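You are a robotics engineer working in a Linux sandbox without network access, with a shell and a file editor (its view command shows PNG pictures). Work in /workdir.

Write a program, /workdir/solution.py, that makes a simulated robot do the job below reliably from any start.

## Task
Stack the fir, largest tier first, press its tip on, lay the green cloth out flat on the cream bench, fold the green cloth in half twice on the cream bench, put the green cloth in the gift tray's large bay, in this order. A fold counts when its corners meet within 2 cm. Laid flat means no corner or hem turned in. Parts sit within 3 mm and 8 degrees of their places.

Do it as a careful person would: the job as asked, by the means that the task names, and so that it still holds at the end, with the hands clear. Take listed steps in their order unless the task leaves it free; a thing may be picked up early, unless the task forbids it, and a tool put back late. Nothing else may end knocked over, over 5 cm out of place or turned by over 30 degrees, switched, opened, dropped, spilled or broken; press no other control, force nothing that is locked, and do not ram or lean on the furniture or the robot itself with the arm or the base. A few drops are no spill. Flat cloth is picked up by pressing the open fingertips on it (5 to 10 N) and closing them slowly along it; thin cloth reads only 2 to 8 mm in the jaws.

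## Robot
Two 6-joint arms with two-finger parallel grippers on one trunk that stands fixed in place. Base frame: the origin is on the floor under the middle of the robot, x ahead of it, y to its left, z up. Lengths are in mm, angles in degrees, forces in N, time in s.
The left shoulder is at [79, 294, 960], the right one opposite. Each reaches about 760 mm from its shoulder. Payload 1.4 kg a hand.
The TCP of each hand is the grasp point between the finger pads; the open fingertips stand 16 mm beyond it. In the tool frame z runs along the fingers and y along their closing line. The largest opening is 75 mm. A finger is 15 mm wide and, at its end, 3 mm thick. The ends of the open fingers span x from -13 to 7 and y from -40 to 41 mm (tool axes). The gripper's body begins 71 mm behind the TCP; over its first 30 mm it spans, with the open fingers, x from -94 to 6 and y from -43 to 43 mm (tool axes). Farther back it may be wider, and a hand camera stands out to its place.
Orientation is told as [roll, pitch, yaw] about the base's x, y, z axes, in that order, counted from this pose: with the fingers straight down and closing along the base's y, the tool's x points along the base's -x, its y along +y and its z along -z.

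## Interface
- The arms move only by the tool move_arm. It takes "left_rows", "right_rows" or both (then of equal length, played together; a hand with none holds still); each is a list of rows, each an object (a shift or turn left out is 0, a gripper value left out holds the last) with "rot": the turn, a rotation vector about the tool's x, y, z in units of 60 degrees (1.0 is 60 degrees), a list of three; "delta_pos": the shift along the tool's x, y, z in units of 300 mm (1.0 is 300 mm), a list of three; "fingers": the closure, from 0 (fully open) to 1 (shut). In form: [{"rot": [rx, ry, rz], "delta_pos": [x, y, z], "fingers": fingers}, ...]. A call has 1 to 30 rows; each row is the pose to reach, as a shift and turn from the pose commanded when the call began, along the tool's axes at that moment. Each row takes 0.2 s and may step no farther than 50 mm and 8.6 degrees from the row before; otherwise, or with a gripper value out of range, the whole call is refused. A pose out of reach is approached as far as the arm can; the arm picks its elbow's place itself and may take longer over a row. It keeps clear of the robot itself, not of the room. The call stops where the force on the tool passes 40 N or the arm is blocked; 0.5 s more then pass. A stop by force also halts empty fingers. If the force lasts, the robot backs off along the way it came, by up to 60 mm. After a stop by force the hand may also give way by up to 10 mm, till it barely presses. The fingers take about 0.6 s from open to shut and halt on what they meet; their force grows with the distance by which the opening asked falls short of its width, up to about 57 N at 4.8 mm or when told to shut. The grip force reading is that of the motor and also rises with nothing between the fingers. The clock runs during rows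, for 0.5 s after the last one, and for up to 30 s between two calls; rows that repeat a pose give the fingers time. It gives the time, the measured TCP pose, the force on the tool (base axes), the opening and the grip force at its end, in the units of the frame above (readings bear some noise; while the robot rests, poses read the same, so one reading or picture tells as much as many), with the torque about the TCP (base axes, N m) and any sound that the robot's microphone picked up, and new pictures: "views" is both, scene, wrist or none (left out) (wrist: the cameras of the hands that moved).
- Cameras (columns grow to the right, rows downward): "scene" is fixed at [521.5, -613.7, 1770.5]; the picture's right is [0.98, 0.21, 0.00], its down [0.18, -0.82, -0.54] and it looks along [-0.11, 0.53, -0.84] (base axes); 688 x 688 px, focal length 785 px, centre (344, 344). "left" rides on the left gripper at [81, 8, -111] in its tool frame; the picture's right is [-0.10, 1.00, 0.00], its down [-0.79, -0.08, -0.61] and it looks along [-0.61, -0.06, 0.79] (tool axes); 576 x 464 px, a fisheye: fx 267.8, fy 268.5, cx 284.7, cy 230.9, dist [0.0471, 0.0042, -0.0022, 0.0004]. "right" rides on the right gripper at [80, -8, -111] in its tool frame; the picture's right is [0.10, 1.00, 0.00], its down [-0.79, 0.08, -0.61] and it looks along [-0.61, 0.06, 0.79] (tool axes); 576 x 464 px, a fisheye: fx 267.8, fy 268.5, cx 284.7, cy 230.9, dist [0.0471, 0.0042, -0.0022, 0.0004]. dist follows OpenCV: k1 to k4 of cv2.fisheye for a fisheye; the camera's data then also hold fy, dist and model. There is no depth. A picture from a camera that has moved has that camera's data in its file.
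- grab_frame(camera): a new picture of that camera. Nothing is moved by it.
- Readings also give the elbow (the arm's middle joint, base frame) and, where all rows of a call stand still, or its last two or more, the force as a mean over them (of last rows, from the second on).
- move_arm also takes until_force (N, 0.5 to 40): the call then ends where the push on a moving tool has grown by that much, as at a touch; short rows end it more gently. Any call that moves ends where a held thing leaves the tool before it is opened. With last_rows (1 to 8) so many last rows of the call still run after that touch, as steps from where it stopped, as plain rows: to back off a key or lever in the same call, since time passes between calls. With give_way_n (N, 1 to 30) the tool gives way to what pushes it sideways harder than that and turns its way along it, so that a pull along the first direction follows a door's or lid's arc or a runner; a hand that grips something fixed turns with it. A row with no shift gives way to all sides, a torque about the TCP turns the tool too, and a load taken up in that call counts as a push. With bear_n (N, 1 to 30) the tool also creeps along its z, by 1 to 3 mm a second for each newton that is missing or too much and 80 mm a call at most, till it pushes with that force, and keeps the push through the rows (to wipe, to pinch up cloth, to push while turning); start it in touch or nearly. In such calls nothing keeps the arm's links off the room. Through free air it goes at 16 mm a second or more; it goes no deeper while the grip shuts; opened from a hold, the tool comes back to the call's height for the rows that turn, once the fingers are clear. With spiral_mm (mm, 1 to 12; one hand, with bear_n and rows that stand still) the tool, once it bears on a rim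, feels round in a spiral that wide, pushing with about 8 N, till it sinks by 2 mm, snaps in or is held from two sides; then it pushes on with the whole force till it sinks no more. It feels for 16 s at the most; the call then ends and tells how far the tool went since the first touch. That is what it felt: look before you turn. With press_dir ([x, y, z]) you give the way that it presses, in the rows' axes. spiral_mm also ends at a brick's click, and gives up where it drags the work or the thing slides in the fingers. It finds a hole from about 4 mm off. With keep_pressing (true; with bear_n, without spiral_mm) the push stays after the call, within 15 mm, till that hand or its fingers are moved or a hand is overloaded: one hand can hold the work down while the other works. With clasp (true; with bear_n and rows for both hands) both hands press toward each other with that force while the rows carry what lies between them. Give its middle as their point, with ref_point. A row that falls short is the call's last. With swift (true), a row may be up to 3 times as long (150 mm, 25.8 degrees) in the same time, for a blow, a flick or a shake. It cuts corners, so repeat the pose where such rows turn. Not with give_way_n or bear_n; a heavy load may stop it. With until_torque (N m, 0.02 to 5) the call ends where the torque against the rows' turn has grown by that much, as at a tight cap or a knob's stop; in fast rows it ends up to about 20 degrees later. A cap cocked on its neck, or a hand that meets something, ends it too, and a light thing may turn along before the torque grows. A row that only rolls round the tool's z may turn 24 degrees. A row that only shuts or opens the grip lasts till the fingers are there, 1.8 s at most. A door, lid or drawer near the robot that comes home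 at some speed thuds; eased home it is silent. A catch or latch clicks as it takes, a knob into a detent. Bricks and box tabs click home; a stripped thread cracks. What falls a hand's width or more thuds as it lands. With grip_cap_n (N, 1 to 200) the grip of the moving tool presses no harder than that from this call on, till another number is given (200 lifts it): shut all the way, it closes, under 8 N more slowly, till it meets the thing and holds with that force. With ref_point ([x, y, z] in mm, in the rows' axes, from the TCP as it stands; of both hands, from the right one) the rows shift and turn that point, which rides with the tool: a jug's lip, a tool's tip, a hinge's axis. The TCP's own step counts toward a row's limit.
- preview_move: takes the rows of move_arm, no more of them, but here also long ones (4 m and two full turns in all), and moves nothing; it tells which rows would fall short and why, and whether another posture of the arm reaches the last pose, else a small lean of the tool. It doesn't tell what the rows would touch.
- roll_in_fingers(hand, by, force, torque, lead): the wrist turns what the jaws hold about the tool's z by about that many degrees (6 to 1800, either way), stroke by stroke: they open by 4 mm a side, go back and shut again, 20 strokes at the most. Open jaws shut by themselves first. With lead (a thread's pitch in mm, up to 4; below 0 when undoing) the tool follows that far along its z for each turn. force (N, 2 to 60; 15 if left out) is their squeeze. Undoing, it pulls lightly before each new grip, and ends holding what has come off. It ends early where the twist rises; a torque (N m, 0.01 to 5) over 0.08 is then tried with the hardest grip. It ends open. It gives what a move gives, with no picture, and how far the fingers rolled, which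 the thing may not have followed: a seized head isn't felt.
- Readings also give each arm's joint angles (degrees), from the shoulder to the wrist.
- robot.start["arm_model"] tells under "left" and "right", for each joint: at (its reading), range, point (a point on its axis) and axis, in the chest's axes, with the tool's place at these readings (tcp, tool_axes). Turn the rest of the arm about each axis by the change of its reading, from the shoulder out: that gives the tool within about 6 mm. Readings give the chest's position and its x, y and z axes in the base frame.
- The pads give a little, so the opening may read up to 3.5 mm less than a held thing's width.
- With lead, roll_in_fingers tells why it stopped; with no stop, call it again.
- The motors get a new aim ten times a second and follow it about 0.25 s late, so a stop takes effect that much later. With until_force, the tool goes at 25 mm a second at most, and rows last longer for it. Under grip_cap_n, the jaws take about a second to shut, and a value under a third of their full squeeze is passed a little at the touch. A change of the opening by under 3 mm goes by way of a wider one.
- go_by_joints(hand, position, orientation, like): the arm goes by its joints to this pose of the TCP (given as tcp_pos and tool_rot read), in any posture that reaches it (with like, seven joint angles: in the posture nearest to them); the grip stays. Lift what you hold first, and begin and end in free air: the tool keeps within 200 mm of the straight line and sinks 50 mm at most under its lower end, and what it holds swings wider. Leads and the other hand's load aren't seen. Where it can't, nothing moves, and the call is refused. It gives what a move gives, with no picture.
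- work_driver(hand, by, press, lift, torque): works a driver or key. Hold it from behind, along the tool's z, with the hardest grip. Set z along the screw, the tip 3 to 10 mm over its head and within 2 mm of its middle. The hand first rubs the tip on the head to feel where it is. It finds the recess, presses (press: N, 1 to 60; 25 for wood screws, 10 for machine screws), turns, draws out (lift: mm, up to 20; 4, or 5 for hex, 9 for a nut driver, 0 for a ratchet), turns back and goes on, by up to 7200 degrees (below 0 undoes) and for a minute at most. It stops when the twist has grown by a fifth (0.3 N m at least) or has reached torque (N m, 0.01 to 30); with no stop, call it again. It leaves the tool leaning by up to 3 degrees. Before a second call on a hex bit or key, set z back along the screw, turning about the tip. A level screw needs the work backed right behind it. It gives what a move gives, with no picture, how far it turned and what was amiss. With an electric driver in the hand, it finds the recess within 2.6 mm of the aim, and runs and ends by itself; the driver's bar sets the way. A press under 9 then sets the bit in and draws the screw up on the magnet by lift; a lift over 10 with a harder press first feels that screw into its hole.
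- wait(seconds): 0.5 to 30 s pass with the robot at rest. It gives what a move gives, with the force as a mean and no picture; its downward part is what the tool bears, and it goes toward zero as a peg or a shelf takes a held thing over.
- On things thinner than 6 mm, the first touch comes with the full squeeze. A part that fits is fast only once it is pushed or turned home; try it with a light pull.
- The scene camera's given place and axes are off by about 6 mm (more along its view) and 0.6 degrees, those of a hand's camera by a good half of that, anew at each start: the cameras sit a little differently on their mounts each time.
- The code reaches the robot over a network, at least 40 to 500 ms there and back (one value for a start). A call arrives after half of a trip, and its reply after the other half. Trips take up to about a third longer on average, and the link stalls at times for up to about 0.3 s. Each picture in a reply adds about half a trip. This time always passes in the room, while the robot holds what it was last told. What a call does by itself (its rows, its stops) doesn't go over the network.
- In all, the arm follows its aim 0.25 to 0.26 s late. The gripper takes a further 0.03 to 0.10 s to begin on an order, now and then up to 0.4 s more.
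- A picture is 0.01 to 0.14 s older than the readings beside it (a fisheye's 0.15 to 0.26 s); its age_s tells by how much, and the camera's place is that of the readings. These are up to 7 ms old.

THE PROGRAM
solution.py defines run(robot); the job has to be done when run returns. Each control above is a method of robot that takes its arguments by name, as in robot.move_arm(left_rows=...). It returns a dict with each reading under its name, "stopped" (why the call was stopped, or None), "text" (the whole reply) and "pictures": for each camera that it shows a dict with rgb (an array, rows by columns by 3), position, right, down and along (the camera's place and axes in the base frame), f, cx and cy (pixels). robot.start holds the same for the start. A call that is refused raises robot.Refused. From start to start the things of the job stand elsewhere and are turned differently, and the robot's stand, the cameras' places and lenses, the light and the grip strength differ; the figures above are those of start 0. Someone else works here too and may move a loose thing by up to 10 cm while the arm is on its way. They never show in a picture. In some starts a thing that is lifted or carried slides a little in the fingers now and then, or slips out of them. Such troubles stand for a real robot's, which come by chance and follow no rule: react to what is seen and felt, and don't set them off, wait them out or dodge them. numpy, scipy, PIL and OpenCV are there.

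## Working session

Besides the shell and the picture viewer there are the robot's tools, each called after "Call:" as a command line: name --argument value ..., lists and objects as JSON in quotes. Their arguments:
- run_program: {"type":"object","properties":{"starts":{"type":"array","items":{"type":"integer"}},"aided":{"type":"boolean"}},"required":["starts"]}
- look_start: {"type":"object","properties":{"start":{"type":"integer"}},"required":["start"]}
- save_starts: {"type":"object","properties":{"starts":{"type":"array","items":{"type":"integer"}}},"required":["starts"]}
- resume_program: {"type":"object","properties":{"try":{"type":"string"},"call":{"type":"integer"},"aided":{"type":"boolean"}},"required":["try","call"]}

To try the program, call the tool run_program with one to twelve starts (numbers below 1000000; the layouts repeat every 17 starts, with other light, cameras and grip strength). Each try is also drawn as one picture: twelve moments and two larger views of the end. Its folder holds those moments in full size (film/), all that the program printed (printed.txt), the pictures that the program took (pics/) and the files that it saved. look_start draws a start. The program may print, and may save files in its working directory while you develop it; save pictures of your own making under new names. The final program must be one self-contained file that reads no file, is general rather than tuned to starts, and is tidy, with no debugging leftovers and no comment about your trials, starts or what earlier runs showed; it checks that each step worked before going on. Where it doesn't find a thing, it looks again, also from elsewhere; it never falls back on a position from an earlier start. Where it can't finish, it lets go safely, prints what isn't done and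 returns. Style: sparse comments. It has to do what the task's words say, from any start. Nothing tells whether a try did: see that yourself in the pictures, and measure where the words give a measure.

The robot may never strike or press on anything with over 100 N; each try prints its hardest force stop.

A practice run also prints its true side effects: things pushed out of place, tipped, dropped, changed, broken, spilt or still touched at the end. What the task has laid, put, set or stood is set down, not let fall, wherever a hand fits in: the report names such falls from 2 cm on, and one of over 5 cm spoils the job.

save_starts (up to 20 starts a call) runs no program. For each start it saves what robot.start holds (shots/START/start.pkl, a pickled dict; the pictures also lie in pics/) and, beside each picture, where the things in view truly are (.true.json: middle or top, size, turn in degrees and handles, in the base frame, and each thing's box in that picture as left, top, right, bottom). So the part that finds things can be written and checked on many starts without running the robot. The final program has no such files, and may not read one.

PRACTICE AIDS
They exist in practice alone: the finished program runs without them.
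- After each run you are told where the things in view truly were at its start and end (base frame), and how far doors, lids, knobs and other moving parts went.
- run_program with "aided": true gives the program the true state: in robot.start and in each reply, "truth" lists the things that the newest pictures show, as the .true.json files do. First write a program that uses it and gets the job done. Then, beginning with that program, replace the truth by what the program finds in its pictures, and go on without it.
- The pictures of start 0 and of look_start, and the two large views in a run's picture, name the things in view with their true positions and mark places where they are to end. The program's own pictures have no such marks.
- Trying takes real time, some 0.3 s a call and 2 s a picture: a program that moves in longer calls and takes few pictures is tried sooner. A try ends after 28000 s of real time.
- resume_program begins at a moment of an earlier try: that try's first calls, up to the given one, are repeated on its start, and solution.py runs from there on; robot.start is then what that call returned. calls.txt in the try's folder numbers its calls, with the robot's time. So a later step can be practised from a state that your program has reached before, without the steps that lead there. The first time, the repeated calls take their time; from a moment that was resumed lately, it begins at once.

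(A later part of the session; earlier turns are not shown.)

```bash
cd /workdir; cat runs/063_start173/say.txt | head -80; wc -l src/*.py
```

```text
STEP r
   RESTATE
  . 1 l t 1.1 n 0 [269.6 48.6 951.7] e [0. 0.1 -0. ] F [-0.4 0.7 0.2] w 75.0 
  . 2 l t 3.6 n 8 [276.5 300.6 984.1] e [1.5 0.6 -0.9] F [2. -0.5 0.8] w 75.0 
   RESTATE
  . 3 r t 4.8 n 0 [317. -235. 952.] e [-0. 0.1 0.1] F [0.5 0.1 0.4] w 75.0 
  . 4 r t 7.8 n 11 [114. -507.1 985.4] e [-1.7 0.6 0.4] F [-0.6 0.1 -1.5] w 75.0 
   room fits [(1.0, 1.0), (1.0, 1.0), (1.0, 1.0), (0.45, 1.0), (1.0, 1.0), (1.0, 1.0), (0.68, 1.0), (0.68, 1.0), (0.62, 1.0), (0.95, 1.0), (1.0, 1.0), (1.0, 1.0)]
   tray fit 1.0 1.0
   joint [0.99, 0.99, 0.99, 0.99, 0.99]
room [562. -111.4 -0.3] [485.6 -406.1 -0.3]
STEP b
   tray fit 1.0 1.0
   tray [0.2 0.4 0. ]
   spots [([588.1, -239.6], 18.2), ([467.8, -216.4], 11.8), ([331.9, -145.8], 21.7), ([569.5, -162.5], 25.2), ([437.8, -150.8], 28.3), ([691.0, -146.3], 15.0)]
  . 6 r t 21.1 n 15 [407. -198.7 1008.1] e [-3. 1.3 -1.9] F [-1.6 -0.1 -1.1] w 75.0 
   glance right 133 / 134 twist [0. 0. 0. 0. 0. 0.] x [3.7 -16.1 0.2 -1.5 -0.1 0.8] sd [16.6 16.7 15.5] [1.2 0.7 0.9]
  . 7 r t 24.1 n 8 [378.9 -140.2 929.1] e [-1.1 -0.3 -0.9] F [1.6 1.3 0.6] w 75.0 
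   glance right 108 / 109 twist [6.2 -14.9 0.2 -1.3 -0.6 0.8] x [-1.8 -1.2 -0.2 -0.5 0.2 0. ] sd [4.6 3.9 3.6] [0.6 0.8 0.9]
survey [371. -353.8] {'largest tier': array([437.8, -150.8]), 'large tier': array([569.5, -162.5]), 'middle tier': array([331.9, -145.8]), 'small tier': array([588.1, -239.6]), 'smallest tier': array([691. , -146.3]), 'tip': array([467.8, -216.4])}
pick largest tier right [437.8 -150.8] [0. 21. 91.6]
  . 8 r t 27.9 n 12 [436.5 -154.9 790.8] e [-1.3 -0.4 1.2] F [-0.3 -0.7 -0. ] w 75.0 
   glance right 46 / 51 twist [6. -13.9 2.7 -1.2 0.2 1.4] x [8.5 -9.9 7.4 -0.9 -1.1 -0.1] sd [5.6 5.8 5.3] [2.6 2.6 4.2]
   spots [([332.3, -155.0], 23.9), ([443.0, -159.8], 30.8), ([474.9, -226.9], 13.7)]
  . 9 r t 30.5 n 1 [442.6 -164. 781.1] e [-0.4 -0.6 0.4] F [-1.3 -1.4 1.1] w 75.0 
  . 10 r t 32.2 n 4 [442.4 -163.8 751.1] e [-0.7 -0.5 -0.6] F [-1.6 -1.5 0.9] w 75.0 
  . 11 r t 33.8 n 4 [443.2 -164. 749.5] e [0. -2.9 6.9] F [-1.5 -0. 8.4] w 74.8 
  . 12 r t 35.3 n 3 [443.2 -164. 750.5] e [-0.1 -2.9 3.9] F [-0.4 0. 3.9] w 75.0 
  . 13 r t 36.8 n 3 [443.2 -164. 750.7] e [-0.1 -2.9 2.9] F [-0.6 -0.2 2.6] w 74.8 
  . 14 r t 38.6 n 3 [442.7 -163.8 750.7] e [-0.5 -2.7 2.9] F [0.5 1. 2.4] w 56.7 
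  . 15 r t 40.1 n 3 [444.5 -164.4 788.7] e [1.3 -1. -1. ] F [0.7 1.3 -0.5] w 56.7 
  . 16 r t 43.2 n 10 [391.6 -316. 893.3] e [-1.1 -0.4 1.7] F [1.4 0.5 -0.8] w 56.7 
   glance right 133 / 135 twist [5.1 -18.9 6.2 -1.2 0.1 1.2] x [2.4 3.2 -4. 0.2 -0.2 0.2] sd [4. 3.2 3.2] [0.5 0.8 0.7]
   held [-5.5 -0. 2.9] [-0.5 -0.3 0.7] 0.97
   post top [370.7 -356.4] from [371. -353.8] 0.3 1.0 -0.4
  . 17 r t 46.1 n 9 [369.5 -358.3 884. ] e [-0.3 0.2 0.4] F [0.7 0.2 0.2] w 56.7 
   glance right 151 / 151 twist [5.9 -14.3 1.7 -0.8 0.2 1.3] x [1.1 -0.7 0.4 -0.4 -0.2 -0. ] sd [2.5 1.9 1.9] [0.5 0.7 0.7]
   off [-0.7 0.4]
  . 18 r t 47.5 n 1 [370.4 -358.6 883.3] e [0.1 0.2 -0.7] F [0.1 1. 0.9] w 56.7 
   off [-0.6 0.1]
  . 19 r t 49.5 n 6 [370.1 -359.5 872.9] e [-0.2 -0.6 0.4] F [-0.2 0.5 0.2] w 56.7 
  . 20 r t 51.0 n 3 [369.7 -359.1 867. ] e [-0.2 -0.6 0.4] F [0.1 0.3 0.2] w 56.7 
  . 21 r t 52.5 n 3 [369.2 -358.3 861.8] e [-0.7 0.2 1.2] F [-0.9 0.1 0.2] w 56.7 
  . 22 r t 55.3 n 10 [370.7 -358.5 783.6] e [0.8 -0. 0.5] F [-0.4 -0.2 0.6] w 56.7 
  . 23 r t 56.4 n 1 [370.6 -358.8 783.5] e [0.7 -0.3 -0.1] F [1.8 1.1 2.6] w 56.7 
  . 24 r t 57.9 n 2 [370.6 -358.9 783.6] e [0.7 -0.4 0. ] F [0.2 0.1 0.2] w 74.7 
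  . 25 r t 59.9 n 6 [370.4 -357.2 912.3] e [0.5 1.3 -0.3] F [0. -0.7 -2. ] w 74.7 
   seated 0.318372
pick large tier right [569.5 -162.5] [0. 21. 125.1]
  . 27 r t 64.0 n 12 [573.6 -163.9 791.6] e [2.1 1.4 1.9] F [-3.3 -1.6 0.4] w 74.7 
   glance right 45 / 56 twist [12.1 -22.2 10.7 -2.5 -0.8 0.8] x [1. -2.1 -2.2 0. 0.1 0.3] sd [3.9 4.2 5. ] [1.9 1.8 2.2]
   spots [([470.8, -229.3], 13.6), ([575.7, -174.0], 27.3), ([595.9, -255.9], 20.5)]
  . 28 r t 70.2 n 18 [388.6 -301.3 1150.2] e [-1.3 -1.3 0.2] F [0.8 0.2 1.6] w 74.7 
   tray fit 1.0 1.0
   tray [0.2 0.4 0. ]
   spots [([588.1, -239.6], 18.2), ([467.8, -216.5], 11.9), ([331.9, -145.8], 21.7), ([569.4, -162.5], 25.1), ([691.0, -146.3], 15.0)]
survey [370.7 -356.4] {'large tier': array([569.4, -162.5]), 'middle tier': array([331.9, -145.8]), 'small tier': array([588.1, -239.6]), 'smallest tier': array([691. , -146.3]), 'tip': array([467.8, -216.5])}
pick large tier right [569.4 -162.5] [0. 21. 125.1]
  . 30 r t 78.5 n 20 [568.7 -167.7 788.2] e [-2.8 -2.2 -1.5] F [0.3 0.1 -0.3] w 74.7 
   glance right 41 / 55 twist [13. -24.4 8.6 -2.5 -0.7 1. ] x [-0.5 -1. -0.5 0. 0. -0. ] sd [2.1 2. 2.3] [1.8 1.6 2.1]
   spots [([470.6, -229.2], 13.6), ([575.4, -173.9], 27.3), ([595.6, -255.7], 20.5)]
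  . 31 r t 84.5 n 18 [391.5 -299.6 1151.2] e [1.5 0.4 1.2] F [0.1 -0.3 0.7] w 74.7 
   tray fit 1.0 1.0
   tray [0.2 0.4 0. ]
   spots [([588.1, -239.6], 18.2), ([467.8, -216.5], 11.8), ([331.9, -145.9], 21.7), ([569.4, -162.5], 25.1), ([691.0, -146.3], 15.0)]
survey [370.7 -356.4] {'large tier': array([569.4, -162.5]), 'middle tier': array([331.9, -145.9]), 'small tier': array([588.1, -239.6]), 'smallest tier': array([691. , -146.3]), 'tip': array([467.8, -216.5])}
pick large tier right [569.4 -162.5] [0. 21. 125.1]
  . 33 r t 93.0 n 20 [571.2 -163.1 789.7] e [-0.3 2.4 0.1] F [-2.1 -1. 0.1] w 74.7 
   glance right 43 / 56 twist [12.4 -25.1 7.9 -2.4 -0.7 1. ] x [0.1 -0.9 0.6 -0.1 -0.1 -0. ] sd [1.9 1.8 2.1] [1.7 1.6 1.8]
   spots [([470.3, -229.7], 13.6), ([574.9, -174.4], 27.2), ([595.1, -256.0], 20.5)]
  . 34 r t 98.8 n 18 [392. -300.7 1151.5] e [2. -0.7 1.5] F [-0.1 -0.6 0.2] w 74.7 
   tray fit 1.0 1.0
   tray [0.2 0.4 0. ]
   spots [([588.1, -239.5], 18.2), ([467.8, -216.5], 11.8), ([331.9, -145.9], 21.7), ([569.4, -162.5], 25.2), ([691.0, -146.3], 15.0)]
survey [370.7 -356.4] {'large tier': array([569.4, -162.5]), 'middle tier': array([331.9, -145.9]), 'small tier': array([588.1, -239.5]), 'smallest tier': array([691. , -146.3]), 'tip': array([467.8, -216.5])}
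pick large tier right [569.4 -162.5] [0. 21. 125.1]
  . 36 r t 107.1 n 20 [572.2 -164.5 792.3] e [0.7 1. 2.7] F [-1.5 -0.6 0. ] w 74.7 
   glance right 41 / 56 twist [12.4 -25.5 8.2 -2.4 -0.7 1. ] x [-0.6 -0.3 -0.4 0.1 0.1 -0. ] sd [1.8 1.7 1.9] [1.6 1.4 1.7]
   spots [([470.2, -230.0], 13.5), ([574.5, -175.2], 27.1), ([594.4, -256.5], 20.3)]
  . 37 r t 113.2 n 18 [390. -301.4 1149.5] e [0. -1.4 -0.5] F [0.6 -0.2 0.8] w 74.7 
   120 src/a_geometry.py
   244 src/b_vision.py
   242 src/c_arm.py
   292 src/d_cell.py
   599 src/e_fir.py
   127 src/f_shape.py
   177 src/g_strokes.py
   464 src/h_cloth.py
    28 src/z_main.py
  2293 total
```

```bash
cd /workdir; cat src/e_fir.py
```

```text
# ----------------------------------------------------------------- the fir

class Part:
    """A turned piece, as rings of (radius, height)."""

    def __init__(self, name, *rings):
        self.name, self.radius, self.height = name, rings[0][0], rings[-1][1]
        circle = heading(np.arange(0, 360, 5))
        self.points = np.vstack([at(radius * circle, z) for radius, z in rings])

    def outline(self, view, base, R=np.eye(3), swell=0.0):
        scale = 1 + swell / self.radius
        pixels = view.project(base + (self.points * [scale, scale, 1]) @ R.T)
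        normals = heading(np.arange(0, 360, 10))
        return pixels[(pixels @ normals.T).argmax(0)], normals


TIERS = [Part(name + ' tier', (radius, 0.0), (radius, 6.7), (radius - 9, 17.0)) for name, radius in
         (('largest', 29.0), ('large', 25.7), ('middle', 22.5), ('small', 19.2), ('smallest', 16.0))]
TIP = Part('tip', (13.0, 0.0), (13.0, 10.0), (1.0, 31.0))
FOOT = Part('foot', (42.0, 0.0), (42.0, 14.0))
POST_RADIUS = 4.0
POST_TOP_Z = TRAY_FLOOR_Z + 128
FIRST_SEAT_Z = TRAY_FLOOR_Z + 35
FIR_ENVELOPE = ((30, FIRST_SEAT_Z + 30), (23, FIRST_SEAT_Z + 62), (16, FIRST_SEAT_Z + 118))


def fit_part(view, part, centre, spread=3.0):
    """Where a part stands on the bench, how much wider it looks than it is, and how well it fits."""
    def draw(x):
        return part.outline(view, at(centre + x[:2], BENCH_Z), swell=x[2])

    x, _, matched = fit_edges(view.red, view.blind, draw, np.diag([spread ** 2, spread ** 2, 4.0]), 12, noise=0.5)
    return centre + x[:2], x[2], matched.mean()


def green_spots(view):
    """Middle and radius of each small round green thing, taken to stand on the bench."""
    spots, green = [], cv2.GaussianBlur(view.green, (0, 0), 1.0)
    # The higher levels part neighbours that touch in the picture; the cloth's squares are too pale for them.
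    for level, core in ((0.06, 0.17), (0.14, 0.35), (0.3, 0.37)):
        for contour in cv2.findContours(np.uint8(green > level), cv2.RETR_EXTERNAL, cv2.CHAIN_APPROX_NONE)[0]:
            if len(contour) < 16 or cv2.contourArea(contour) < 30:
                continue
            points = view.cast(contour[:, 0], BENCH_Z + 4)
            away = unit(points.mean(0) - view.t[:2])
            depth, across = points @ away, points @ perp(away)
            radius = np.ptp(across) / 2
            centre = (depth.min() + radius) * away + (across.min() + radius) * perp(away)
            if not 9 < radius < 38 or np.ptp(depth) > 130 or any(norm(centre - spot) < 15 for spot, _ in spots):
                continue
            fits = [(part, *fit_part(view, part, centre)) for part in TIERS + [TIP] if -9.1 < part.radius - radius < 5]
            part, centre, swell, quality = max(fits, key=lambda fit: fit[3] - 0.1 * abs(fit[2]))
            inside = cv2.fillPoly(np.zeros(green.shape, np.uint8), [contour], 1) > 0
            if quality > 0.6 and np.percentile(green[inside], 85) > core and view.blind[inside].mean() < 0.3:
                spots.append((centre, part.radius + swell + 0.4))
    return spots


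def find_foot(view, tray):
    """The middle of the dark red disc in the tray, or None."""
    cells = place(tray, grid(-TRAY_SIZE / 2, TRAY_SIZE / 2, 2.0))
    redness = np.float32(view.sample(view.green, at(cells, TRAY_FLOOR_Z + FOOT.height)))
    redness = np.float32(redness < np.median(redness) - 0.07)
    disc = np.float32(cv2.getStructuringElement(cv2.MORPH_ELLIPSE, (41, 41)))
    cover = cv2.filter2D(redness, -1, disc / disc.sum(), borderType=cv2.BORDER_CONSTANT)
    if cover.max() < 0.3:
        return None
    centre = cells[np.unravel_index(cover.argmax(), cover.shape)]
    x = fit_edges(view.grey, view.blind, lambda x: FOOT.outline(view, at(centre + x, TRAY_FLOOR_Z)), 9 * np.eye(2), 20)[0]
    return centre + x


def find_post_top(view, guess):
    """The middle of the post's pale end in a hand's view, or None."""
    cells = guess + grid([-16, -16], [16, 16], 0.5)
    plan = np.log(np.maximum(view.sample(view.red, at(cells, POST_TOP_Z)), 0) + 30)
    circle = heading(np.arange(0, 360, 15))
    index = grid([0, 0], plan.shape, 1)[..., None, ::-1]
    drop = pick(plan, index + circle * 2 * (POST_RADIUS - 1.2)) - pick(plan, index + circle * 2 * (POST_RADIUS + 1.2))
    score = np.clip(drop, -0.3, 0.3).mean(-1)
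    centre = cells[np.unravel_index(score.argmax(), score.shape)]

    def draw(x):
        rim = at(centre + x[:2] + (POST_RADIUS + x[2]) * circle, POST_TOP_Z)
        return view.project(rim), view.normals(rim, -circle)

    x, _, matched = fit_edges(view.red, view.blind, draw, np.diag([0.5, 0.5, 0.04]), 15, noise=0.5)
    say('   post top', centre + x[:2], 'from', guess, round(score.max(), 2), matched.mean(), round(x[2], 2))  #dev
    return centre + x[:2] if score.max() > 0.15 and matched.mean() > 0.7 else None


def stray_blobs(view, known):
    """Small green patches beside some known (part, base): their rough place, and their outline's pixels with a mark where it is cut."""
    covered = np.zeros(view.blind.shape, np.uint8)
    for part, base in known:
        cv2.fillConvexPoly(covered, np.int32(np.rint(part.outline(view, base, swell=2.0)[0])), 1)
    covered = (cv2.dilate(covered, np.ones((5, 5))) > 0) | view.blind
    cut = cv2.dilate(np.uint8(covered), np.ones((5, 5))) > 0
    green = cv2.GaussianBlur(view.green, (0, 0), 1.0)
    peak = cv2.dilate(green, np.ones((9, 9)))
    mask = cv2.morphologyEx(np.uint8((green > np.clip(0.45 * peak, 0.07, 0.16)) & ~covered), cv2.MORPH_OPEN, np.ones((3, 3)))
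    blobs = []
    for contour in cv2.findContours(mask, cv2.RETR_EXTERNAL, cv2.CHAIN_APPROX_NONE)[0]:
        points = view.cast(contour[:, 0], BENCH_Z + 18)
        if 200 < area(points) < 6000 and pick(peak, contour[:, 0]).max() > 0.17:
            blobs.append((centroid(points), contour[:, 0], pick(cut, contour[:, 0])))
    return blobs


def fit_fallen(part, sightings):
    """Base and axis of a part that may lie any way up, from its blobs in several views."""
    normals = heading(np.arange(0, 360, 10))
    extremes = [(pixels @ normals.T).argmax(0) for _, _, pixels, _ in sightings]

    def pose(x):
        R = turn([x[3], x[4], 0])
        return x[:3] - 8 * R[:, 2], R

    def misfit(x):
        return np.concatenate([(dot(part.outline(view, *pose(x))[0] - pixels[k], normals) + x[5])[~cut[k]]
                               for (view, _, pixels, cut), k in zip(sightings, extremes)] + [2 * x[5:]])

    def cost(fit):
        """Outlines hardly tell a tier's top from its bottom; the place of the hole does."""
        base, R = pose(fit.x)
        holes = [view.sample(view.rgb[..., 1] - view.rgb[..., 0], [base + part.height * R[:, 2] * ((view.t - base) @ R[:, 2] > 0)])
                 for view, *_ in sightings]
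        return (fit.cost + 5) * (1 if part is TIP else np.mean(np.maximum(holes, 0)) + 10)

    guess = at(np.mean([spot for _, spot, _, _ in sightings], 0), BENCH_Z + 18)
    fits = [least_squares(misfit, [*guess, *tilt * heading(azimuth), 0], loss='cauchy', x_scale=[1, 1, 1, 4, 4, 1], ftol=1e-3)
            for tilt in (20, 100, 165) for azimuth in range(0, 360, 60)]
    say('   fallen', len(sightings), [(round(f.cost), round(cost(f)), round(norm(f.x[3:5]))) for f in sorted(fits, key=cost)[:16:3]])  #dev
    # Its shaded underside makes a part seem to lie higher than it does.
    return pose(min(fits, key=cost).x - [0, 0, 2, 0, 0, 0])


class Fir:
    """Stacks the tiers on the post and presses the tip on."""

    # Leaning back, the gripper's body passes beside the post and the camera looks down it.
    THREADING_LEANS = (-21, -17, -25)
    FETCHING_LEANS = (0, 15, 28, 36, 42, 46, 49)
    SIGHT_OFFSET = 1.3  # a held part lies this much nearer to the camera's side than its outline shows

    def __init__(self, cell):
        self.cell = cell
        self.loose = TIERS + [TIP]
        self.last_seen = {}

    def build(self):
        cell = self.cell
        self.survey(cell.camera)
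        seat = FIRST_SEAT_Z
        for part in TIERS + [TIP]:
            for attempt in range(16):
                felt = self.mount(part, seat)
                if felt and self.seen_seated(seat):
                    break
                for hand in cell.hands:
                    if hand.load:
                        hand.load = 0.0
                        self.rescue(part, hand.pose[0][:2])
                self.survey()
                if attempt % 5 == 3 or part not in cell.parts:
                    self.rescue(part, cell.parts.pop(part, cell.post))
                if part not in cell.parts and (felt or self.seen_seated(seat)):
                    break
            else:
                raise Failed(f'the {part.name} is not on the fir')
            self.loose.remove(part)
            seat += part.height
        if 'snap' not in cell.heard:
            raise Failed('the tip did not snap onto the post')

    def survey(self, view=None):
        """Find the foot and the loose parts; a hand looks for what the scene camera misses."""
        cell = self.cell
        view = view or cell.overlook(cell.bench_points())
        self.last_seen, cell.parts = self.last_seen | cell.parts, {}
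        cell.note_tray(view)
        self.note_foot(view)
        self.note_parts(view)
        cell.warm_up(cell.right)
        for hand, x, y, lean in ((cell.right, 400, -80, 22), (cell.right, 300, -200, 0), (cell.right, 420, -330, 25),
                                 (cell.left, 380, 60, 15), (cell.left, 380, 280, 15)):
            if all(part in cell.parts for part in self.loose) and cell.post is not None:
                break
            cell.warm_up(hand)
            cell.make_way(cell.other(hand))
            p = np.array([x, cell.bench[1] + y, 940.0])
            cell.travel(hand, p, attitude(bearing(p - SHOULDER[hand.side]), lean), 75, views='wrist')
            view = cell.glance(hand)
            self.note_foot(view)
            self.note_parts(view)
        say('survey', cell.post, {p.name: c for p, c in cell.parts.items()})  #dev
        if cell.post is None:
            raise Failed("the fir's foot was not found")

    def note_foot(self, view):
        if self.cell.post is None:
            self.cell.post = find_foot(view, self.cell.tray)

    def note_parts(self, view, near=None):
        """Tell the loose parts in a view by their size and by where they were. Returns those seen."""
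        cell = self.cell
        spots = [(centre, radius) for centre, radius in green_spots(view) if cell.on_bench(centre, -10)
                 and (near is None or norm(centre - near) < 130) and not self.behind_post(view, centre)]
        say('   spots', [(np.round(c, 1).tolist(), round(float(r), 1)) for c, r in spots])  #dev
        if not spots:
            return []
        before = self.last_seen | cell.parts
        misfit = np.array([[abs(part.radius - radius) / (3 if norm(before.get(part, 0) - centre) < 15 else 1)
                            for centre, radius in spots] for part in self.loose])
        seen = {self.loose[i]: spots[j][0] for i, j in zip(*linear_sum_assignment(np.minimum(misfit, 3) ** 2))
                if misfit[i, j] < (2.5 if near is None else 1.2)}
        cell.parts = {part: centre for part, centre in cell.parts.items()
                      if all(norm(centre - other) > 25 for other in seen.values())} | seen
        return list(seen)

    def behind_post(self, view, centre):
        if self.cell.post is None:
            return False
        stack = np.array([[*self.cell.post, FIRST_SEAT_Z + 17 * k, 8] for k in range(7 - len(self.loose))])
        return screened(view.t, at(centre, BENCH_Z + 8), stack)

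    @staticmethod
    def hold_pose(centre, z, R):
        """The pose at which the fingertips' lowest corner is level with a part's base, on its diameter."""
        return at(centre, z) - lowest_corner(R) * [0.3, 0.3, 1], R

    def best_attitude(self, hand, part, centre, leans, heights, prefer=None):
        """The merit and rotation of the roomiest way to hold a part at some heights over a place."""
        cell, best = self.cell, (-np.inf, None)
        radial = bearing(centre - SHOULDER[hand.side][:2])
        for rank, lean in enumerate(leans):
            for twist in range(-110, 111, 10):
                R = attitude(radial + twist, lean)
                poses = [self.hold_pose(centre, z, R) for z in heights]
                spare = min(slack(hand.side, *pose) for pose in poses)
                if spare < -8:
                    continue
                room = min(cell.clearance(hand, *pose, self.opening(part), centre, alone=True) for pose in poses)
                merit = min(room, 16) + 0.4 * min(spare, 12) - 1.5 * rank - 0.03 * abs(twist - (prefer or 0))
                if room > 3 and merit > best[0] and all(hand.reaches(*pose) for pose in poses):
                    best = merit, R
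        return best

    @staticmethod
    def opening(part):
        return min(75.0, 2 * part.radius + 20)

    def mount(self, part, seat):
        cell, hand = self.cell, self.cell.right
        if part not in cell.parts:
            return False
        heights = (BENCH_Z, BENCH_Z + 45, BENCH_Z + 80)
        R = self.best_attitude(hand, part, cell.parts[part], self.THREADING_LEANS, heights, 50)[1]
        if R is None:
            if not self.fetch(part):
                return False
            R = self.best_attitude(hand, part, cell.parts[part], self.THREADING_LEANS, heights, 50)[1]
        held = R is not None and self.pick_up(hand, part, R)
        return held and self.thread(hand, part, held, seat)

    def fetch(self, part):
        """Bring a part that lies awkwardly to a free place where the right hand can take it."""
        cell = self.cell
        heights = (BENCH_Z, BENCH_Z + 45)
        ways = [(*self.best_attitude(hand, part, cell.parts[part], self.FETCHING_LEANS + self.THREADING_LEANS, heights), hand)
                for hand in cell.hands]
        _, R, hand = max(ways, key=lambda way: way[0] + 3 * (way[2] is cell.right))
        if R is None:
            self.nudge(part)
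            return False
        cell.warm_up(hand)
        spot, there = self.free_place(hand, part, np.degrees(np.arcsin(-R[2, 0])), cell.parts[part])
        say('fetch', part.name, hand.side, spot)  #dev
        return self.pick_up(hand, part, R) and self.put_down(hand, part, spot, there)

    def nudges(self, hand, part):
        """Ways for a shut hand to push a part along the bench, as (merit, hand, poses)."""
        cell, centre = self.cell, self.cell.parts[part]
        others = np.array([[*other, each.radius] for each, other in cell.parts.items() if each is not part] + [[*cell.post, 0]])
        radial = bearing(centre - SHOULDER[hand.side][:2])
        for veer in range(-175, 180, 10):
            way, aim = heading(radial + veer), centre + 4 * heading(radial)
            goal = centre + 35 * way
            room = min(tray_gap(np.array([[*goal, BENCH_Z, 0]]), cell.tray), *norm(others[:, :2] - goal) - others[:, 2]) - part.radius
< truncated lines 291-331 >
...      if R is not None and self.best_attitude(cell.right, part, spot, self.THREADING_LEANS[:1], heights, 50)[0] > 16:
                return spot, R
        raise Failed(f'there is no free place for the {part.name}')

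    def holds(self, hand, part):
        return -5 < hand.width - 2 * part.radius < 2

    def put_down(self, hand, part, spot, R):
        cell = self.cell
        cell.travel(hand, *self.hold_pose(spot, BENCH_Z + 42, R), step=30)
        kept = self.holds(hand, part)
        if kept:
            cell.press({hand: self.hold_pose(spot, BENCH_Z, R)}, 2.0)
            cell.grip(hand, self.opening(part))
            cell.glide(hand, *self.hold_pose(spot, BENCH_Z + 45, R), step=20)
            cell.parts[part], hand.load = spot, 0.0
        return kept

    def pick_up(self, hand, part, R):
        """Take a part by its rim. Returns its base and axes in the hand's frame, or None."""
        cell = self.cell
        cell.make_way(cell.other(hand))
        planned = cell.parts[part]
        say('pick', part.name, hand.side, planned, Rotation.from_matrix(R @ DOWN).as_euler('xyz', degrees=True))  #dev
        cell.travel(hand, *self.hold_pose(planned, BENCH_Z + 45 + max(0, -70 * R[2, 0]), R), 75, views='wrist')
        if part not in self.note_parts(cell.glance(hand), planned) or norm(cell.parts[part] - planned) > 12:
            return None
        centre = cell.parts[part]
        if cell.clearance(hand, *self.hold_pose(centre, BENCH_Z, R), self.opening(part), centre) < 0:
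            return None
        del cell.parts[part]
        cell.glide(hand, *self.hold_pose(centre, BENCH_Z + 36, R), self.opening(part))
        cell.press({hand: self.hold_pose(centre, BENCH_Z, R)}, 2.0)
        cell.drive({hand: [(*hand.aim, gap) for gap in (2 * part.radius + 3, 0, 0)]})
        p, grasp = hand.pose
        if self.holds(hand, part):
            cell.glide(hand, *self.hold_pose(centre, BENCH_Z + 45, R), step=15)
        if not self.holds(hand, part):
            cell.grip(hand, self.opening(part))
            cell.glide(hand, *self.hold_pose(centre, BENCH_Z + 45, R), step=20)
            return None
        hand.load = part.radius
        return (at(centre, BENCH_Z) - at(p, self.hold_pose(centre, BENCH_Z, R)[0][2])) @ grasp * [1, 0, 1], grasp.T

    def see_held(self, view, part, held):
        """The held part's base in the hand's frame as the hand's view shows it, or None."""
        (p, R), (base, axes) = view.hand, held

        def draw(x):
            return part.outline(view, p + R @ base + at(x, 0.0), R @ axes, x[2])

        x, _, matched = fit_edges(view.red, view.blind, draw, np.diag([6.0, 6.0, 0.3]), 12, noise=0.5)
        say('   held', base, x, round(matched.mean(), 2))  #dev
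        return base + at(x[:2] + self.SIGHT_OFFSET * unit(R[:2, 0]), 0.0) @ R if matched.mean() > 0.5 else None

    def sight(self, hand, part, held, R):
        """Look at the post's end and the held part in one picture. Returns the part's base, or None."""
        cell = self.cell
        for aside in (48, 60, 40):
            spot = cell.post - aside * unit(R[:2, 0])
            cell.travel(hand, at(spot, POST_TOP_Z + 14) - R @ held[0], R, step=30, views='wrist')
            if not self.holds(hand, part):
                return None
            view = cell.glance(hand)
            base, top = self.see_held(view, part, held), find_post_top(view, cell.post)
            stash(cell, 'sight', view, post=cell.post, top=top, held=held, base=base, part=part.name)  #dev
            if top is None:
                foot = find_foot(view, cell.tray)
                cell.post = cell.post if foot is None else foot
            else:
                cell.post = top
                if base is not None:
                    return base
        return None

    def thread(self, hand, part, held, seat):
        """Slide a held part down the post and let go of it on its seat."""
        cell = self.cell
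        lean = np.degrees(np.arcsin(-held[1][0, 2]))
        R = self.best_attitude(hand, part, cell.post, [lean], (seat, POST_TOP_Z + 15), 50)[1]
        if R is None:
            raise Failed('the post is out of reach')
        R = turn(np.degrees(np.cross(R @ held[1][:, 2], UP))) @ R

        def over(z):
            return at(cell.post, z) - R @ base, R

        def height():
            p, now = hand.pose
            return (p + now @ base)[2]

        for attempt in range(5):
            base = self.sight(hand, part, held, R)
            if base is None:
                break
            cell.follow({hand: [over(POST_TOP_Z + 12), over(POST_TOP_Z + 6)]}, step=14, rest=2, views='wrist')
            cell.glance(hand)
            nudge = 1.5 * heading(120 * attempt) * (attempt > 1)
            for _ in range(5):
                off = cell.post + nudge - (hand.pose[0] + hand.pose[1] @ base)[:2]
                say('   off', off)  #dev
                if norm(off) < 0.6:
                    break
                cell.drive({hand: [(hand.aim[0] + at(0.8 * off, 0.0), hand.aim[1], 0)]})
            drop = height() - POST_TOP_Z + 6
            cell.drive({hand: [(hand.aim[0] - k * drop * UP, hand.aim[1], 0) for k in (0.25, 0.5, 0.75, 1, 1, 1)]})
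            if self.press_home(hand, over(seat), height) if part is TIP else self.slide_down(hand, part, over, height, seat):
                cell.glide(hand, *over(height()))
                cell.grip(hand, self.opening(part))
                hand.load = 0.0
                cell.glide(hand, *over(POST_TOP_Z + 35), step=25)
                return True
            cell.glide(hand, *over(POST_TOP_Z + 14), step=10)
        if self.holds(hand, part):
            self.put_down(hand, part, *self.free_place(hand, part, lean, cell.post))
        return False

    def slide_down(self, hand, part, over, height, seat):
        """Lower a tier to its seat. A hand that lags on the first steps has met the post's end."""
        for z in (POST_TOP_Z - 11, POST_TOP_Z - 17, seat - 1.5, seat - 6):
            self.cell.glide(hand, *over(z), step=10, rest=2)
            if not self.holds(hand, part) or z > seat and height() > z + 2.8:
                say('NOTE miss')  #dev
                return False
            if height() < seat + 4:
                break
        return height() < seat + 8

    def press_home(self, hand, pose, height):
        """Push the tip down till it snaps. Once it is low on the post it is never lifted, as the fir would come along."""
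        cell, (p, R) = self.cell, pose
        for force in range(5, 41, 5):
            snapped = 'snap' in cell.heard
            cell.glide(hand, *hand.pushing(p, R, force), step=3, rest=2)
            if snapped or force >= 10 and height() > POST_TOP_Z - 4.5 and 'snap' not in cell.heard:
                break
            p = p + (pose[0] - hand.pose[0]) * [0.7, 0.7, 0]
        return 'snap' in cell.heard or height() < POST_TOP_Z - 8

    def seen_seated(self, seat):
        """Whether the scene camera sees the post covered just over a seat."""
        cell = self.cell
        across = perp(unit(cell.post - cell.camera.t[:2]))
        points = at(along(cell.post - 6 * across, cell.post + 6 * across, 1), seat + 3)
        view = cell.overlook(points)
        say('   seated', view.sample(view.green, points).min())  #dev
        return view.sample(view.green, points).min() > 0.06

    def blobs(self, view):
        """What a view shows beside the stacked parts and those known to stand on the bench."""
        cell = self.cell
        known = [(part, at(centre, BENCH_Z)) for part, centre in cell.parts.items()]
        known += [(part, at(cell.post, FIRST_SEAT_Z + 17 * k)) for k, part in enumerate(TIERS + [TIP]) if part not in self.loose[1:]]
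        return [blob for blob in stray_blobs(view, known) if cell.on_bench(blob[0], -10)]

    def rescue(self, part, spot):
        """Look for a part that may have fallen near a spot, and see that it stands upright and free on the bench."""
        cell = self.cell
        say('rescue', part.name, spot)  #dev
        for _ in range(6):
            pose = self.locate(part, spot)
            if pose is None:
                return
            spot, tilt = pose[0][:2], angle_between(pose[1][:, 2], UP)
            say('LOCATED', pose[0] + pose[1][:, 2] * part.height / 2, round(tilt), true_part(cell, part))  #dev
            if tilt < 15 and pose[0][2] < BENCH_Z + 6 and (np.abs(local(cell.tray, spot)) - TRAY_SIZE / 2).max() > part.radius + 8:
                cell.parts[part] = spot
                return
            spot = self.set_upright(part, *pose)
            cell.note_tray(cell.overlook(cell.bench_points()))

    def locate(self, part, spot):
        """Look at a part from above and from several sides. Returns its base and rotation, or None."""
        cell, sightings = self.cell, []

        def note(view, reach):
            near = [blob for blob in self.blobs(view) if norm(blob[0] - spot) < reach]
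            sightings.extend((view, *blob) for blob in sorted(near, key=lambda blob: norm(blob[0] - spot))[:1])
            stash(cell, 'fallen', view, spot=spot, pixels=near and sightings[-1][2:], part=part.name, post=cell.post, parts={p.name: c for p, c in cell.parts.items()}, true=true_part(cell, part))  #dev

        note(cell.peer(spot), 250)
        if not sightings:
            note(cell.overlook(cell.bench_points()), np.inf)
            if not sightings:
                return None
            spot = sightings.pop()[1]
            note(cell.peer(spot), 55)
        spot = sightings[0][1] if sightings else spot
        hand = cell.left if spot[1] > 120 else cell.right
        cell.make_way(cell.other(hand))
        radial = bearing(spot - SHOULDER[hand.side][:2])
        for side in (-90, -30, 30, 90):
            for yaw, (short, z) in itertools.product(radial + side + np.array([0, -20, 20]), ((115, 835), (60, 860), (150, 900))):
                p, R = at(spot - short * heading(yaw), float(z)), attitude(yaw, 8)
                if slack(hand.side, *hand.roughly(p, R)) > 4 and cell.clearance(hand, p, R, 75) > 20:
                    cell.travel(hand, p, R, 75, views='wrist')
                    note(cell.glance(hand), 55)
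                    break
        return fit_fallen(part, sightings) if len(sightings) > 1 else None

    def fallen_grips(self, hand, part, base, axes):
        """Ways to take a fallen part across its rim or its faces, as (merit, hand, position, rotation, width)."""
        cell, axis = self.cell, axes[:, 2]
        floor = TRAY_FLOOR_Z if (np.abs(local(cell.tray, base)) < TRAY_SIZE / 2).all() else BENCH_Z
        spans = [(across, base + 4 * axis, 2 * part.radius, (6, 2)) for across in at(heading(np.arange(0, 360, 15)), 0.0) @ axes.T]
        if part is not TIP:
            spans += [(across, base + part.height / 2 * axis, part.height, (3, 15 - part.radius)) for across in (axis, -axis)]
        for across, middle, width, depths in (span for span in spans if abs(span[0][2]) < 0.8):
            down = unit(across * across[2] - UP)
            for lean, depth in itertools.product(range(-32, 53, 7), depths):
                R = np.column_stack([np.cross(across, down), across, down]) @ turn([0, -lean, 0])
                p = middle + depth * R[:, 2]
                spare = slack(hand.side, *hand.roughly(p + np.outer([0, 50], UP), np.array([R, R]))).min()
                if spare < 3:
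                    continue
                balls, room = hand_balls(p, R, width + 8), cell.clearance(hand, p, R, width + 8, alone=True)
                sunk = -min(lowest(balls) - floor, pillar_gap(balls, cell.post, FOOT.radius, TRAY_FLOOR_Z + FOOT.height), 0)
                askew = max(angle_between(axis, -R[:, 2]) - 32 + 10 * unit(axis @ R[:, :2])[0], 0)
                if room > -3 and sunk < 3:
                    yield min(room, 8) - 2 * sunk + 2 * (depth == depths[0]) + 0.2 * min(spare, 15) - 0.2 * askew, hand, p, R, width

    def righting_pose(self, hand, spot, points, axis, gap):
        """The pose that sets a body on a spot with its axis as nearly up as may be; both are given in the hand's frame."""
        body = hand_balls(np.zeros(3), np.eye(3), gap)
        tips = norm(body[:, [0, 2]]) < 25
        for tilt in np.linspace(min(angle_between(axis, -UP), 65), 0, 27):
            R = DOWN @ turn(tilt * unit(np.cross(UP, axis)))
            heights, bottom = body[:, :3] @ R[2] - body[:, 3], (points @ R[2]).min()
            p = at(spot, BENCH_Z - min(bottom, heights[tips].min()))
            turns = [turn(yaw * UP) @ R for yaw in range(0, 360, 15) if heights[~tips].min() > bottom + 3]
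            merits = [min(self.cell.clearance(hand, p, R, gap), *(slack(hand.side, *hand.roughly(p + z * UP, R)) for z in (0, 50)))
                      for R in turns]
            if max(merits, default=0) > 5:
                return p, turns[np.argmax(merits)]
        raise Failed('a fallen part cannot be set down')

    def set_upright(self, part, base, axes):
        """Take a fallen part and set it down on a free place, turned toward upright. Returns where it is."""
        cell = self.cell
        grips = [grip for hand in cell.hands for grip in self.fallen_grips(hand, part, base, axes)]
        if not grips:
            raise Failed(f'the fallen {part.name} is out of reach')
        _, hand, p, R, width = max(grips, key=lambda grip: grip[0] + 2 * (grip[1] is cell.right))
        say('   grip', hand.side, round(_, 1), p, Rotation.from_matrix(R @ DOWN).as_euler('xyz', degrees=True), width)  #dev
        cell.warm_up(hand)
        cell.make_way(cell.other(hand))
        above = p + 50 * UP + 15 * at(unit(base[:2] - cell.post), 0.0), R
        cell.travel(hand, *above, width + 10, views='wrist')
        cell.glance(hand)
        cell.follow({hand: [(p - 12 * R[:, 2] + 12 * UP, R), (p, R)]}, step=8, rest=2)
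        cell.glide(hand, 2 * p - hand.pose[0], R, rest=1)
        cell.drive({hand: [(*hand.aim, gap) for gap in (width, 0, 0)]})
        cell.glide(hand, *above, step=8, rest=1)
        if hand.width < 8:
            return base[:2]
        hand.load, axis, gap = part.radius, axes[:, 2] @ R, hand.width + 14
        spot = self.free_place(hand, part, 0, base[:2])[0]
        p, R = self.righting_pose(hand, spot, (base - p + part.points @ axes.T) @ R, axis, gap)
        say('   righting', round(angle_between(R @ axis, UP)), hand.width)  #dev
        cell.travel(hand, p + 40 * UP, R, step=30)
        aim = cell.press({hand: (p, R)}, 2.0)[hand][0]
        if angle_between(R @ axis, UP) > 50:
            # Held lightly and dragged on its edge, it tips over in the fingers.
            cell.grip(hand, 0, grip_cap_n=3)
            cell.glide(hand, *hand.pushing(aim - 0.7 * part.radius * at(unit(R[:2] @ axis), 0.1), R, 3), step=3, rest=1)
        cell.grip(hand, gap, grip_cap_n=200)
        hand.load = 0.0
        cell.follow({hand: [(p - 20 * R[:, 2] + 5 * UP, R), (p + 50 * UP, R)]}, step=12)
        return spot
```

```bash
cd /workdir; sed -n 288,335p src/e_fir.py; cat dev/ed.py; python3 dev/rep.py 63 200 | head -70
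```

```text
            way, aim = heading(radial + veer), centre + 4 * heading(radial)
            goal = centre + 35 * way
            room = min(tray_gap(np.array([[*goal, BENCH_Z, 0]]), cell.tray), *norm(others[:, :2] - goal) - others[:, 2]) - part.radius
            if room < 3 or not cell.on_bench(goal, part.radius + 15):
                continue
            for lean in range(0, 76, 5):
                R = attitude(radial, lean) @ turn([0, 0, np.copysign(90, veer)])
                poses = [(at(aim + (s - part.radius) * way, BENCH_Z + z), R) for s, z in ((-20, 45), (-20, 1), (28, 1), (20, 45))]
                if (min(slack(hand.side, *hand.roughly(*pose)) for pose in poses) > 1
                        and all(cell.clearance(hand, *pose, 0, without, alone=True) > 2
                                for pose, without in zip(poses, (None, None, centre, centre)))):
                    far = min(norm(goal - shoulder[:2]) for shoulder in SHOULDER.values())
                    yield min(room, 30) - np.abs(far - 380) - 0.1 * lean, hand, poses
                    break

    def nudge(self, part):
        """Push a part that cannot be grasped where it stands a little way."""
        cell, centre = self.cell, self.cell.parts[part]
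        options = [option for hand in cell.hands for option in self.nudges(hand, part)]
        if not options:
            return
        _, hand, poses = max(options, key=lambda option: option[0])
        say('rake', hand.side, poses[1][0], poses[2][0], round(angle_between(poses[0][1][:, 2], -UP)))  #dev
        cell.warm_up(hand)
        cell.make_way(cell.other(hand))
        cell.travel(hand, *poses[0], 0, views='wrist')
        self.note_parts(cell.glance(hand), centre)
        if norm(cell.parts.get(part, 0) - centre) < 12:
            offset = cell.press({hand: poses[1]}, 2)[hand][0] - poses[1][0]
            cell.glide(hand, poses[2][0] + offset, poses[2][1], step=5, rest=2)
            cell.glide(hand, *poses[3], step=15)

    def free_place(self, hand, part, lean, near):
        """A roomy place beside the tray, and the rotation with which the hand sets a part there."""
        cell, heights = self.cell, (BENCH_Z, BENCH_Z + 45)
        others = [centre for other, centre in cell.parts.items() if other is not part]
        places = []
        for spot in place(cell.tray, grid([-100, TRAY_SIZE[1] / 2 + 45], [260, TRAY_SIZE[1] / 2 + 200], 20).reshape(-1, 2)):
            room = min([norm(spot - centre) for centre in others] + [110])
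            if room > 66 and norm(spot - SHOULDER['right'][:2]) < 545:
                places.append((room - 0.1 * norm(spot - near), spot))
        for _, spot in sorted(places, key=lambda entry: -entry[0]):
            R = self.best_attitude(hand, part, spot, [lean], heights)[1]
            if R is not None and self.best_attitude(cell.right, part, spot, self.THREADING_LEANS[:1], heights, 50)[0] > 16:
                return spot, R
        raise Failed(f'there is no free place for the {part.name}')

    def holds(self, hand, part):
def path(f): return '/workdir/'+f if '/' in f else f'/workdir/src/{f}.py'
def sub(f,a,b):
    f=path(f); s=open(f).read(); assert s.count(a)==1,(f,a[:60],s.count(a)); open(f,'w').write(s.replace(a,b))
def between(f,a,b,new):
    f=path(f); s=open(f).read(); assert s.count(a)==1,(f,a,s.count(a)); i=s.index(a); j=s.index(b,i) if b else len(s); open(f,'w').write(s[:i]+new+s[j:])
171 |b [0.65] |d S [0.65] [0.95] |d S [0.91] [1.0 z4] |f w1.8/1.8 [2,4] chk-3+1,4 |g [3,4] [3,3] w2.0 <7> chk+3+4,10 |p <9> <10> w2.2 <11> chk+0-2,7
172 |b miss [0.65] |d S [0.65] [0.96 z14] |d S [0.89] [1.0 z4] |f w1.9/1.9 [1,3] chk-2+1,4 |g [2,4] w1.9 <9> chk+1+0,6 |p <9> w1.9 <9> chk+3+0,7
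173 |b RESCUE RESCUE RESCUE
174 |b [0.65] |d [0.96 z17] |d S [0.92] [0.99 z14] |f w1.8/1.8 [2,2] chk-1+2,2 |g [2,2] [2,4] w2.3 <6> chk+1+1,5 |p <6> <7> w2.6 <8> chk+4-2,7
176 |b [0.65] |d S [0.65] [0.96 z15] |d S [0.93] [1.0 z2] |f w1.8/2.0 [4,5] chk-3+4,4 |g [4,6] [4,4] w2.0 <12> chk+0+4,10 |p <12> w2.2 <13> chk+3+0,7
177 |b miss [0.65] |d S [0.65] [0.95] |d S [0.85] [0.98 z19] stretch16 True [1.0 z7] |f w1.7/2.0 [3,4] chk-2+2,3 |g [3,4] [3,3] w2.2 <9> chk+4+4,5 |p <11> w1.4 <13> chk-1-2,5
179 |b SLIP SLIP RESCUE [0.65] |d S [0.65] [0.95] |d S [0.89] [1.0 z13] |f w1.8/2.0 [4,7] chk-1+2,3 |g [4,6] [4,5] w2.2 <11> chk+0+1,6 |p <12> w3.7 <15> chk+3-1,6
181 |b [0.65] |d S [0.65] [0.95] |d S [0.85] [1.0 z4] |f w1.9/1.9 [3,5] chk-1+4,3 |g [4,6] w2.0 <8> chk-2+0,8 |p <11> w2.8 <13> chk+5+0,7
184 |b [0.64] |d S [0.66] [0.96 z15] |d S [0.9] [0.99 z13] |f w1.8/1.8 [1,3] chk-1+2,2 |g [3,3] [3,2] w2.0 <6> chk+1+1,5 |p <8> <9> w2.0 <9> chk+3+0,7
185 |b RAKE [0.65] |d S [0.64] S [0.63] [0.94] |d S [0.83] [0.96 z18] |d S [0.9] [1.0 z5] |f S [0.95] w1.3/2.0 [3,4] chk-1-1,3 |g [3,4] [4,4] w2.2 <23> chk+4+1,10 |p <23> <22> w2.6 <17> chk+3-1,4
186 |b [0.64] |d S [0.65] [0.95] |d S [0.92] [1.0 z3] |f w1.9/1.9 [2,3] chk-1+3,5 |g [1,3] [1,2] w2.2 <8> chk+0+1,6 |p <10> <11> w2.1 <10> chk+2-1,7
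209 |b [0.64] |d [0.94] |d S [0.9] [1.0 z4] |f w2.0/1.7 [1,3] chk-1+4,4 |g [2,3] w2.0 <9> chk+4+2,12 |p <8> <9> w2.6 <10> chk-2-2,6
```

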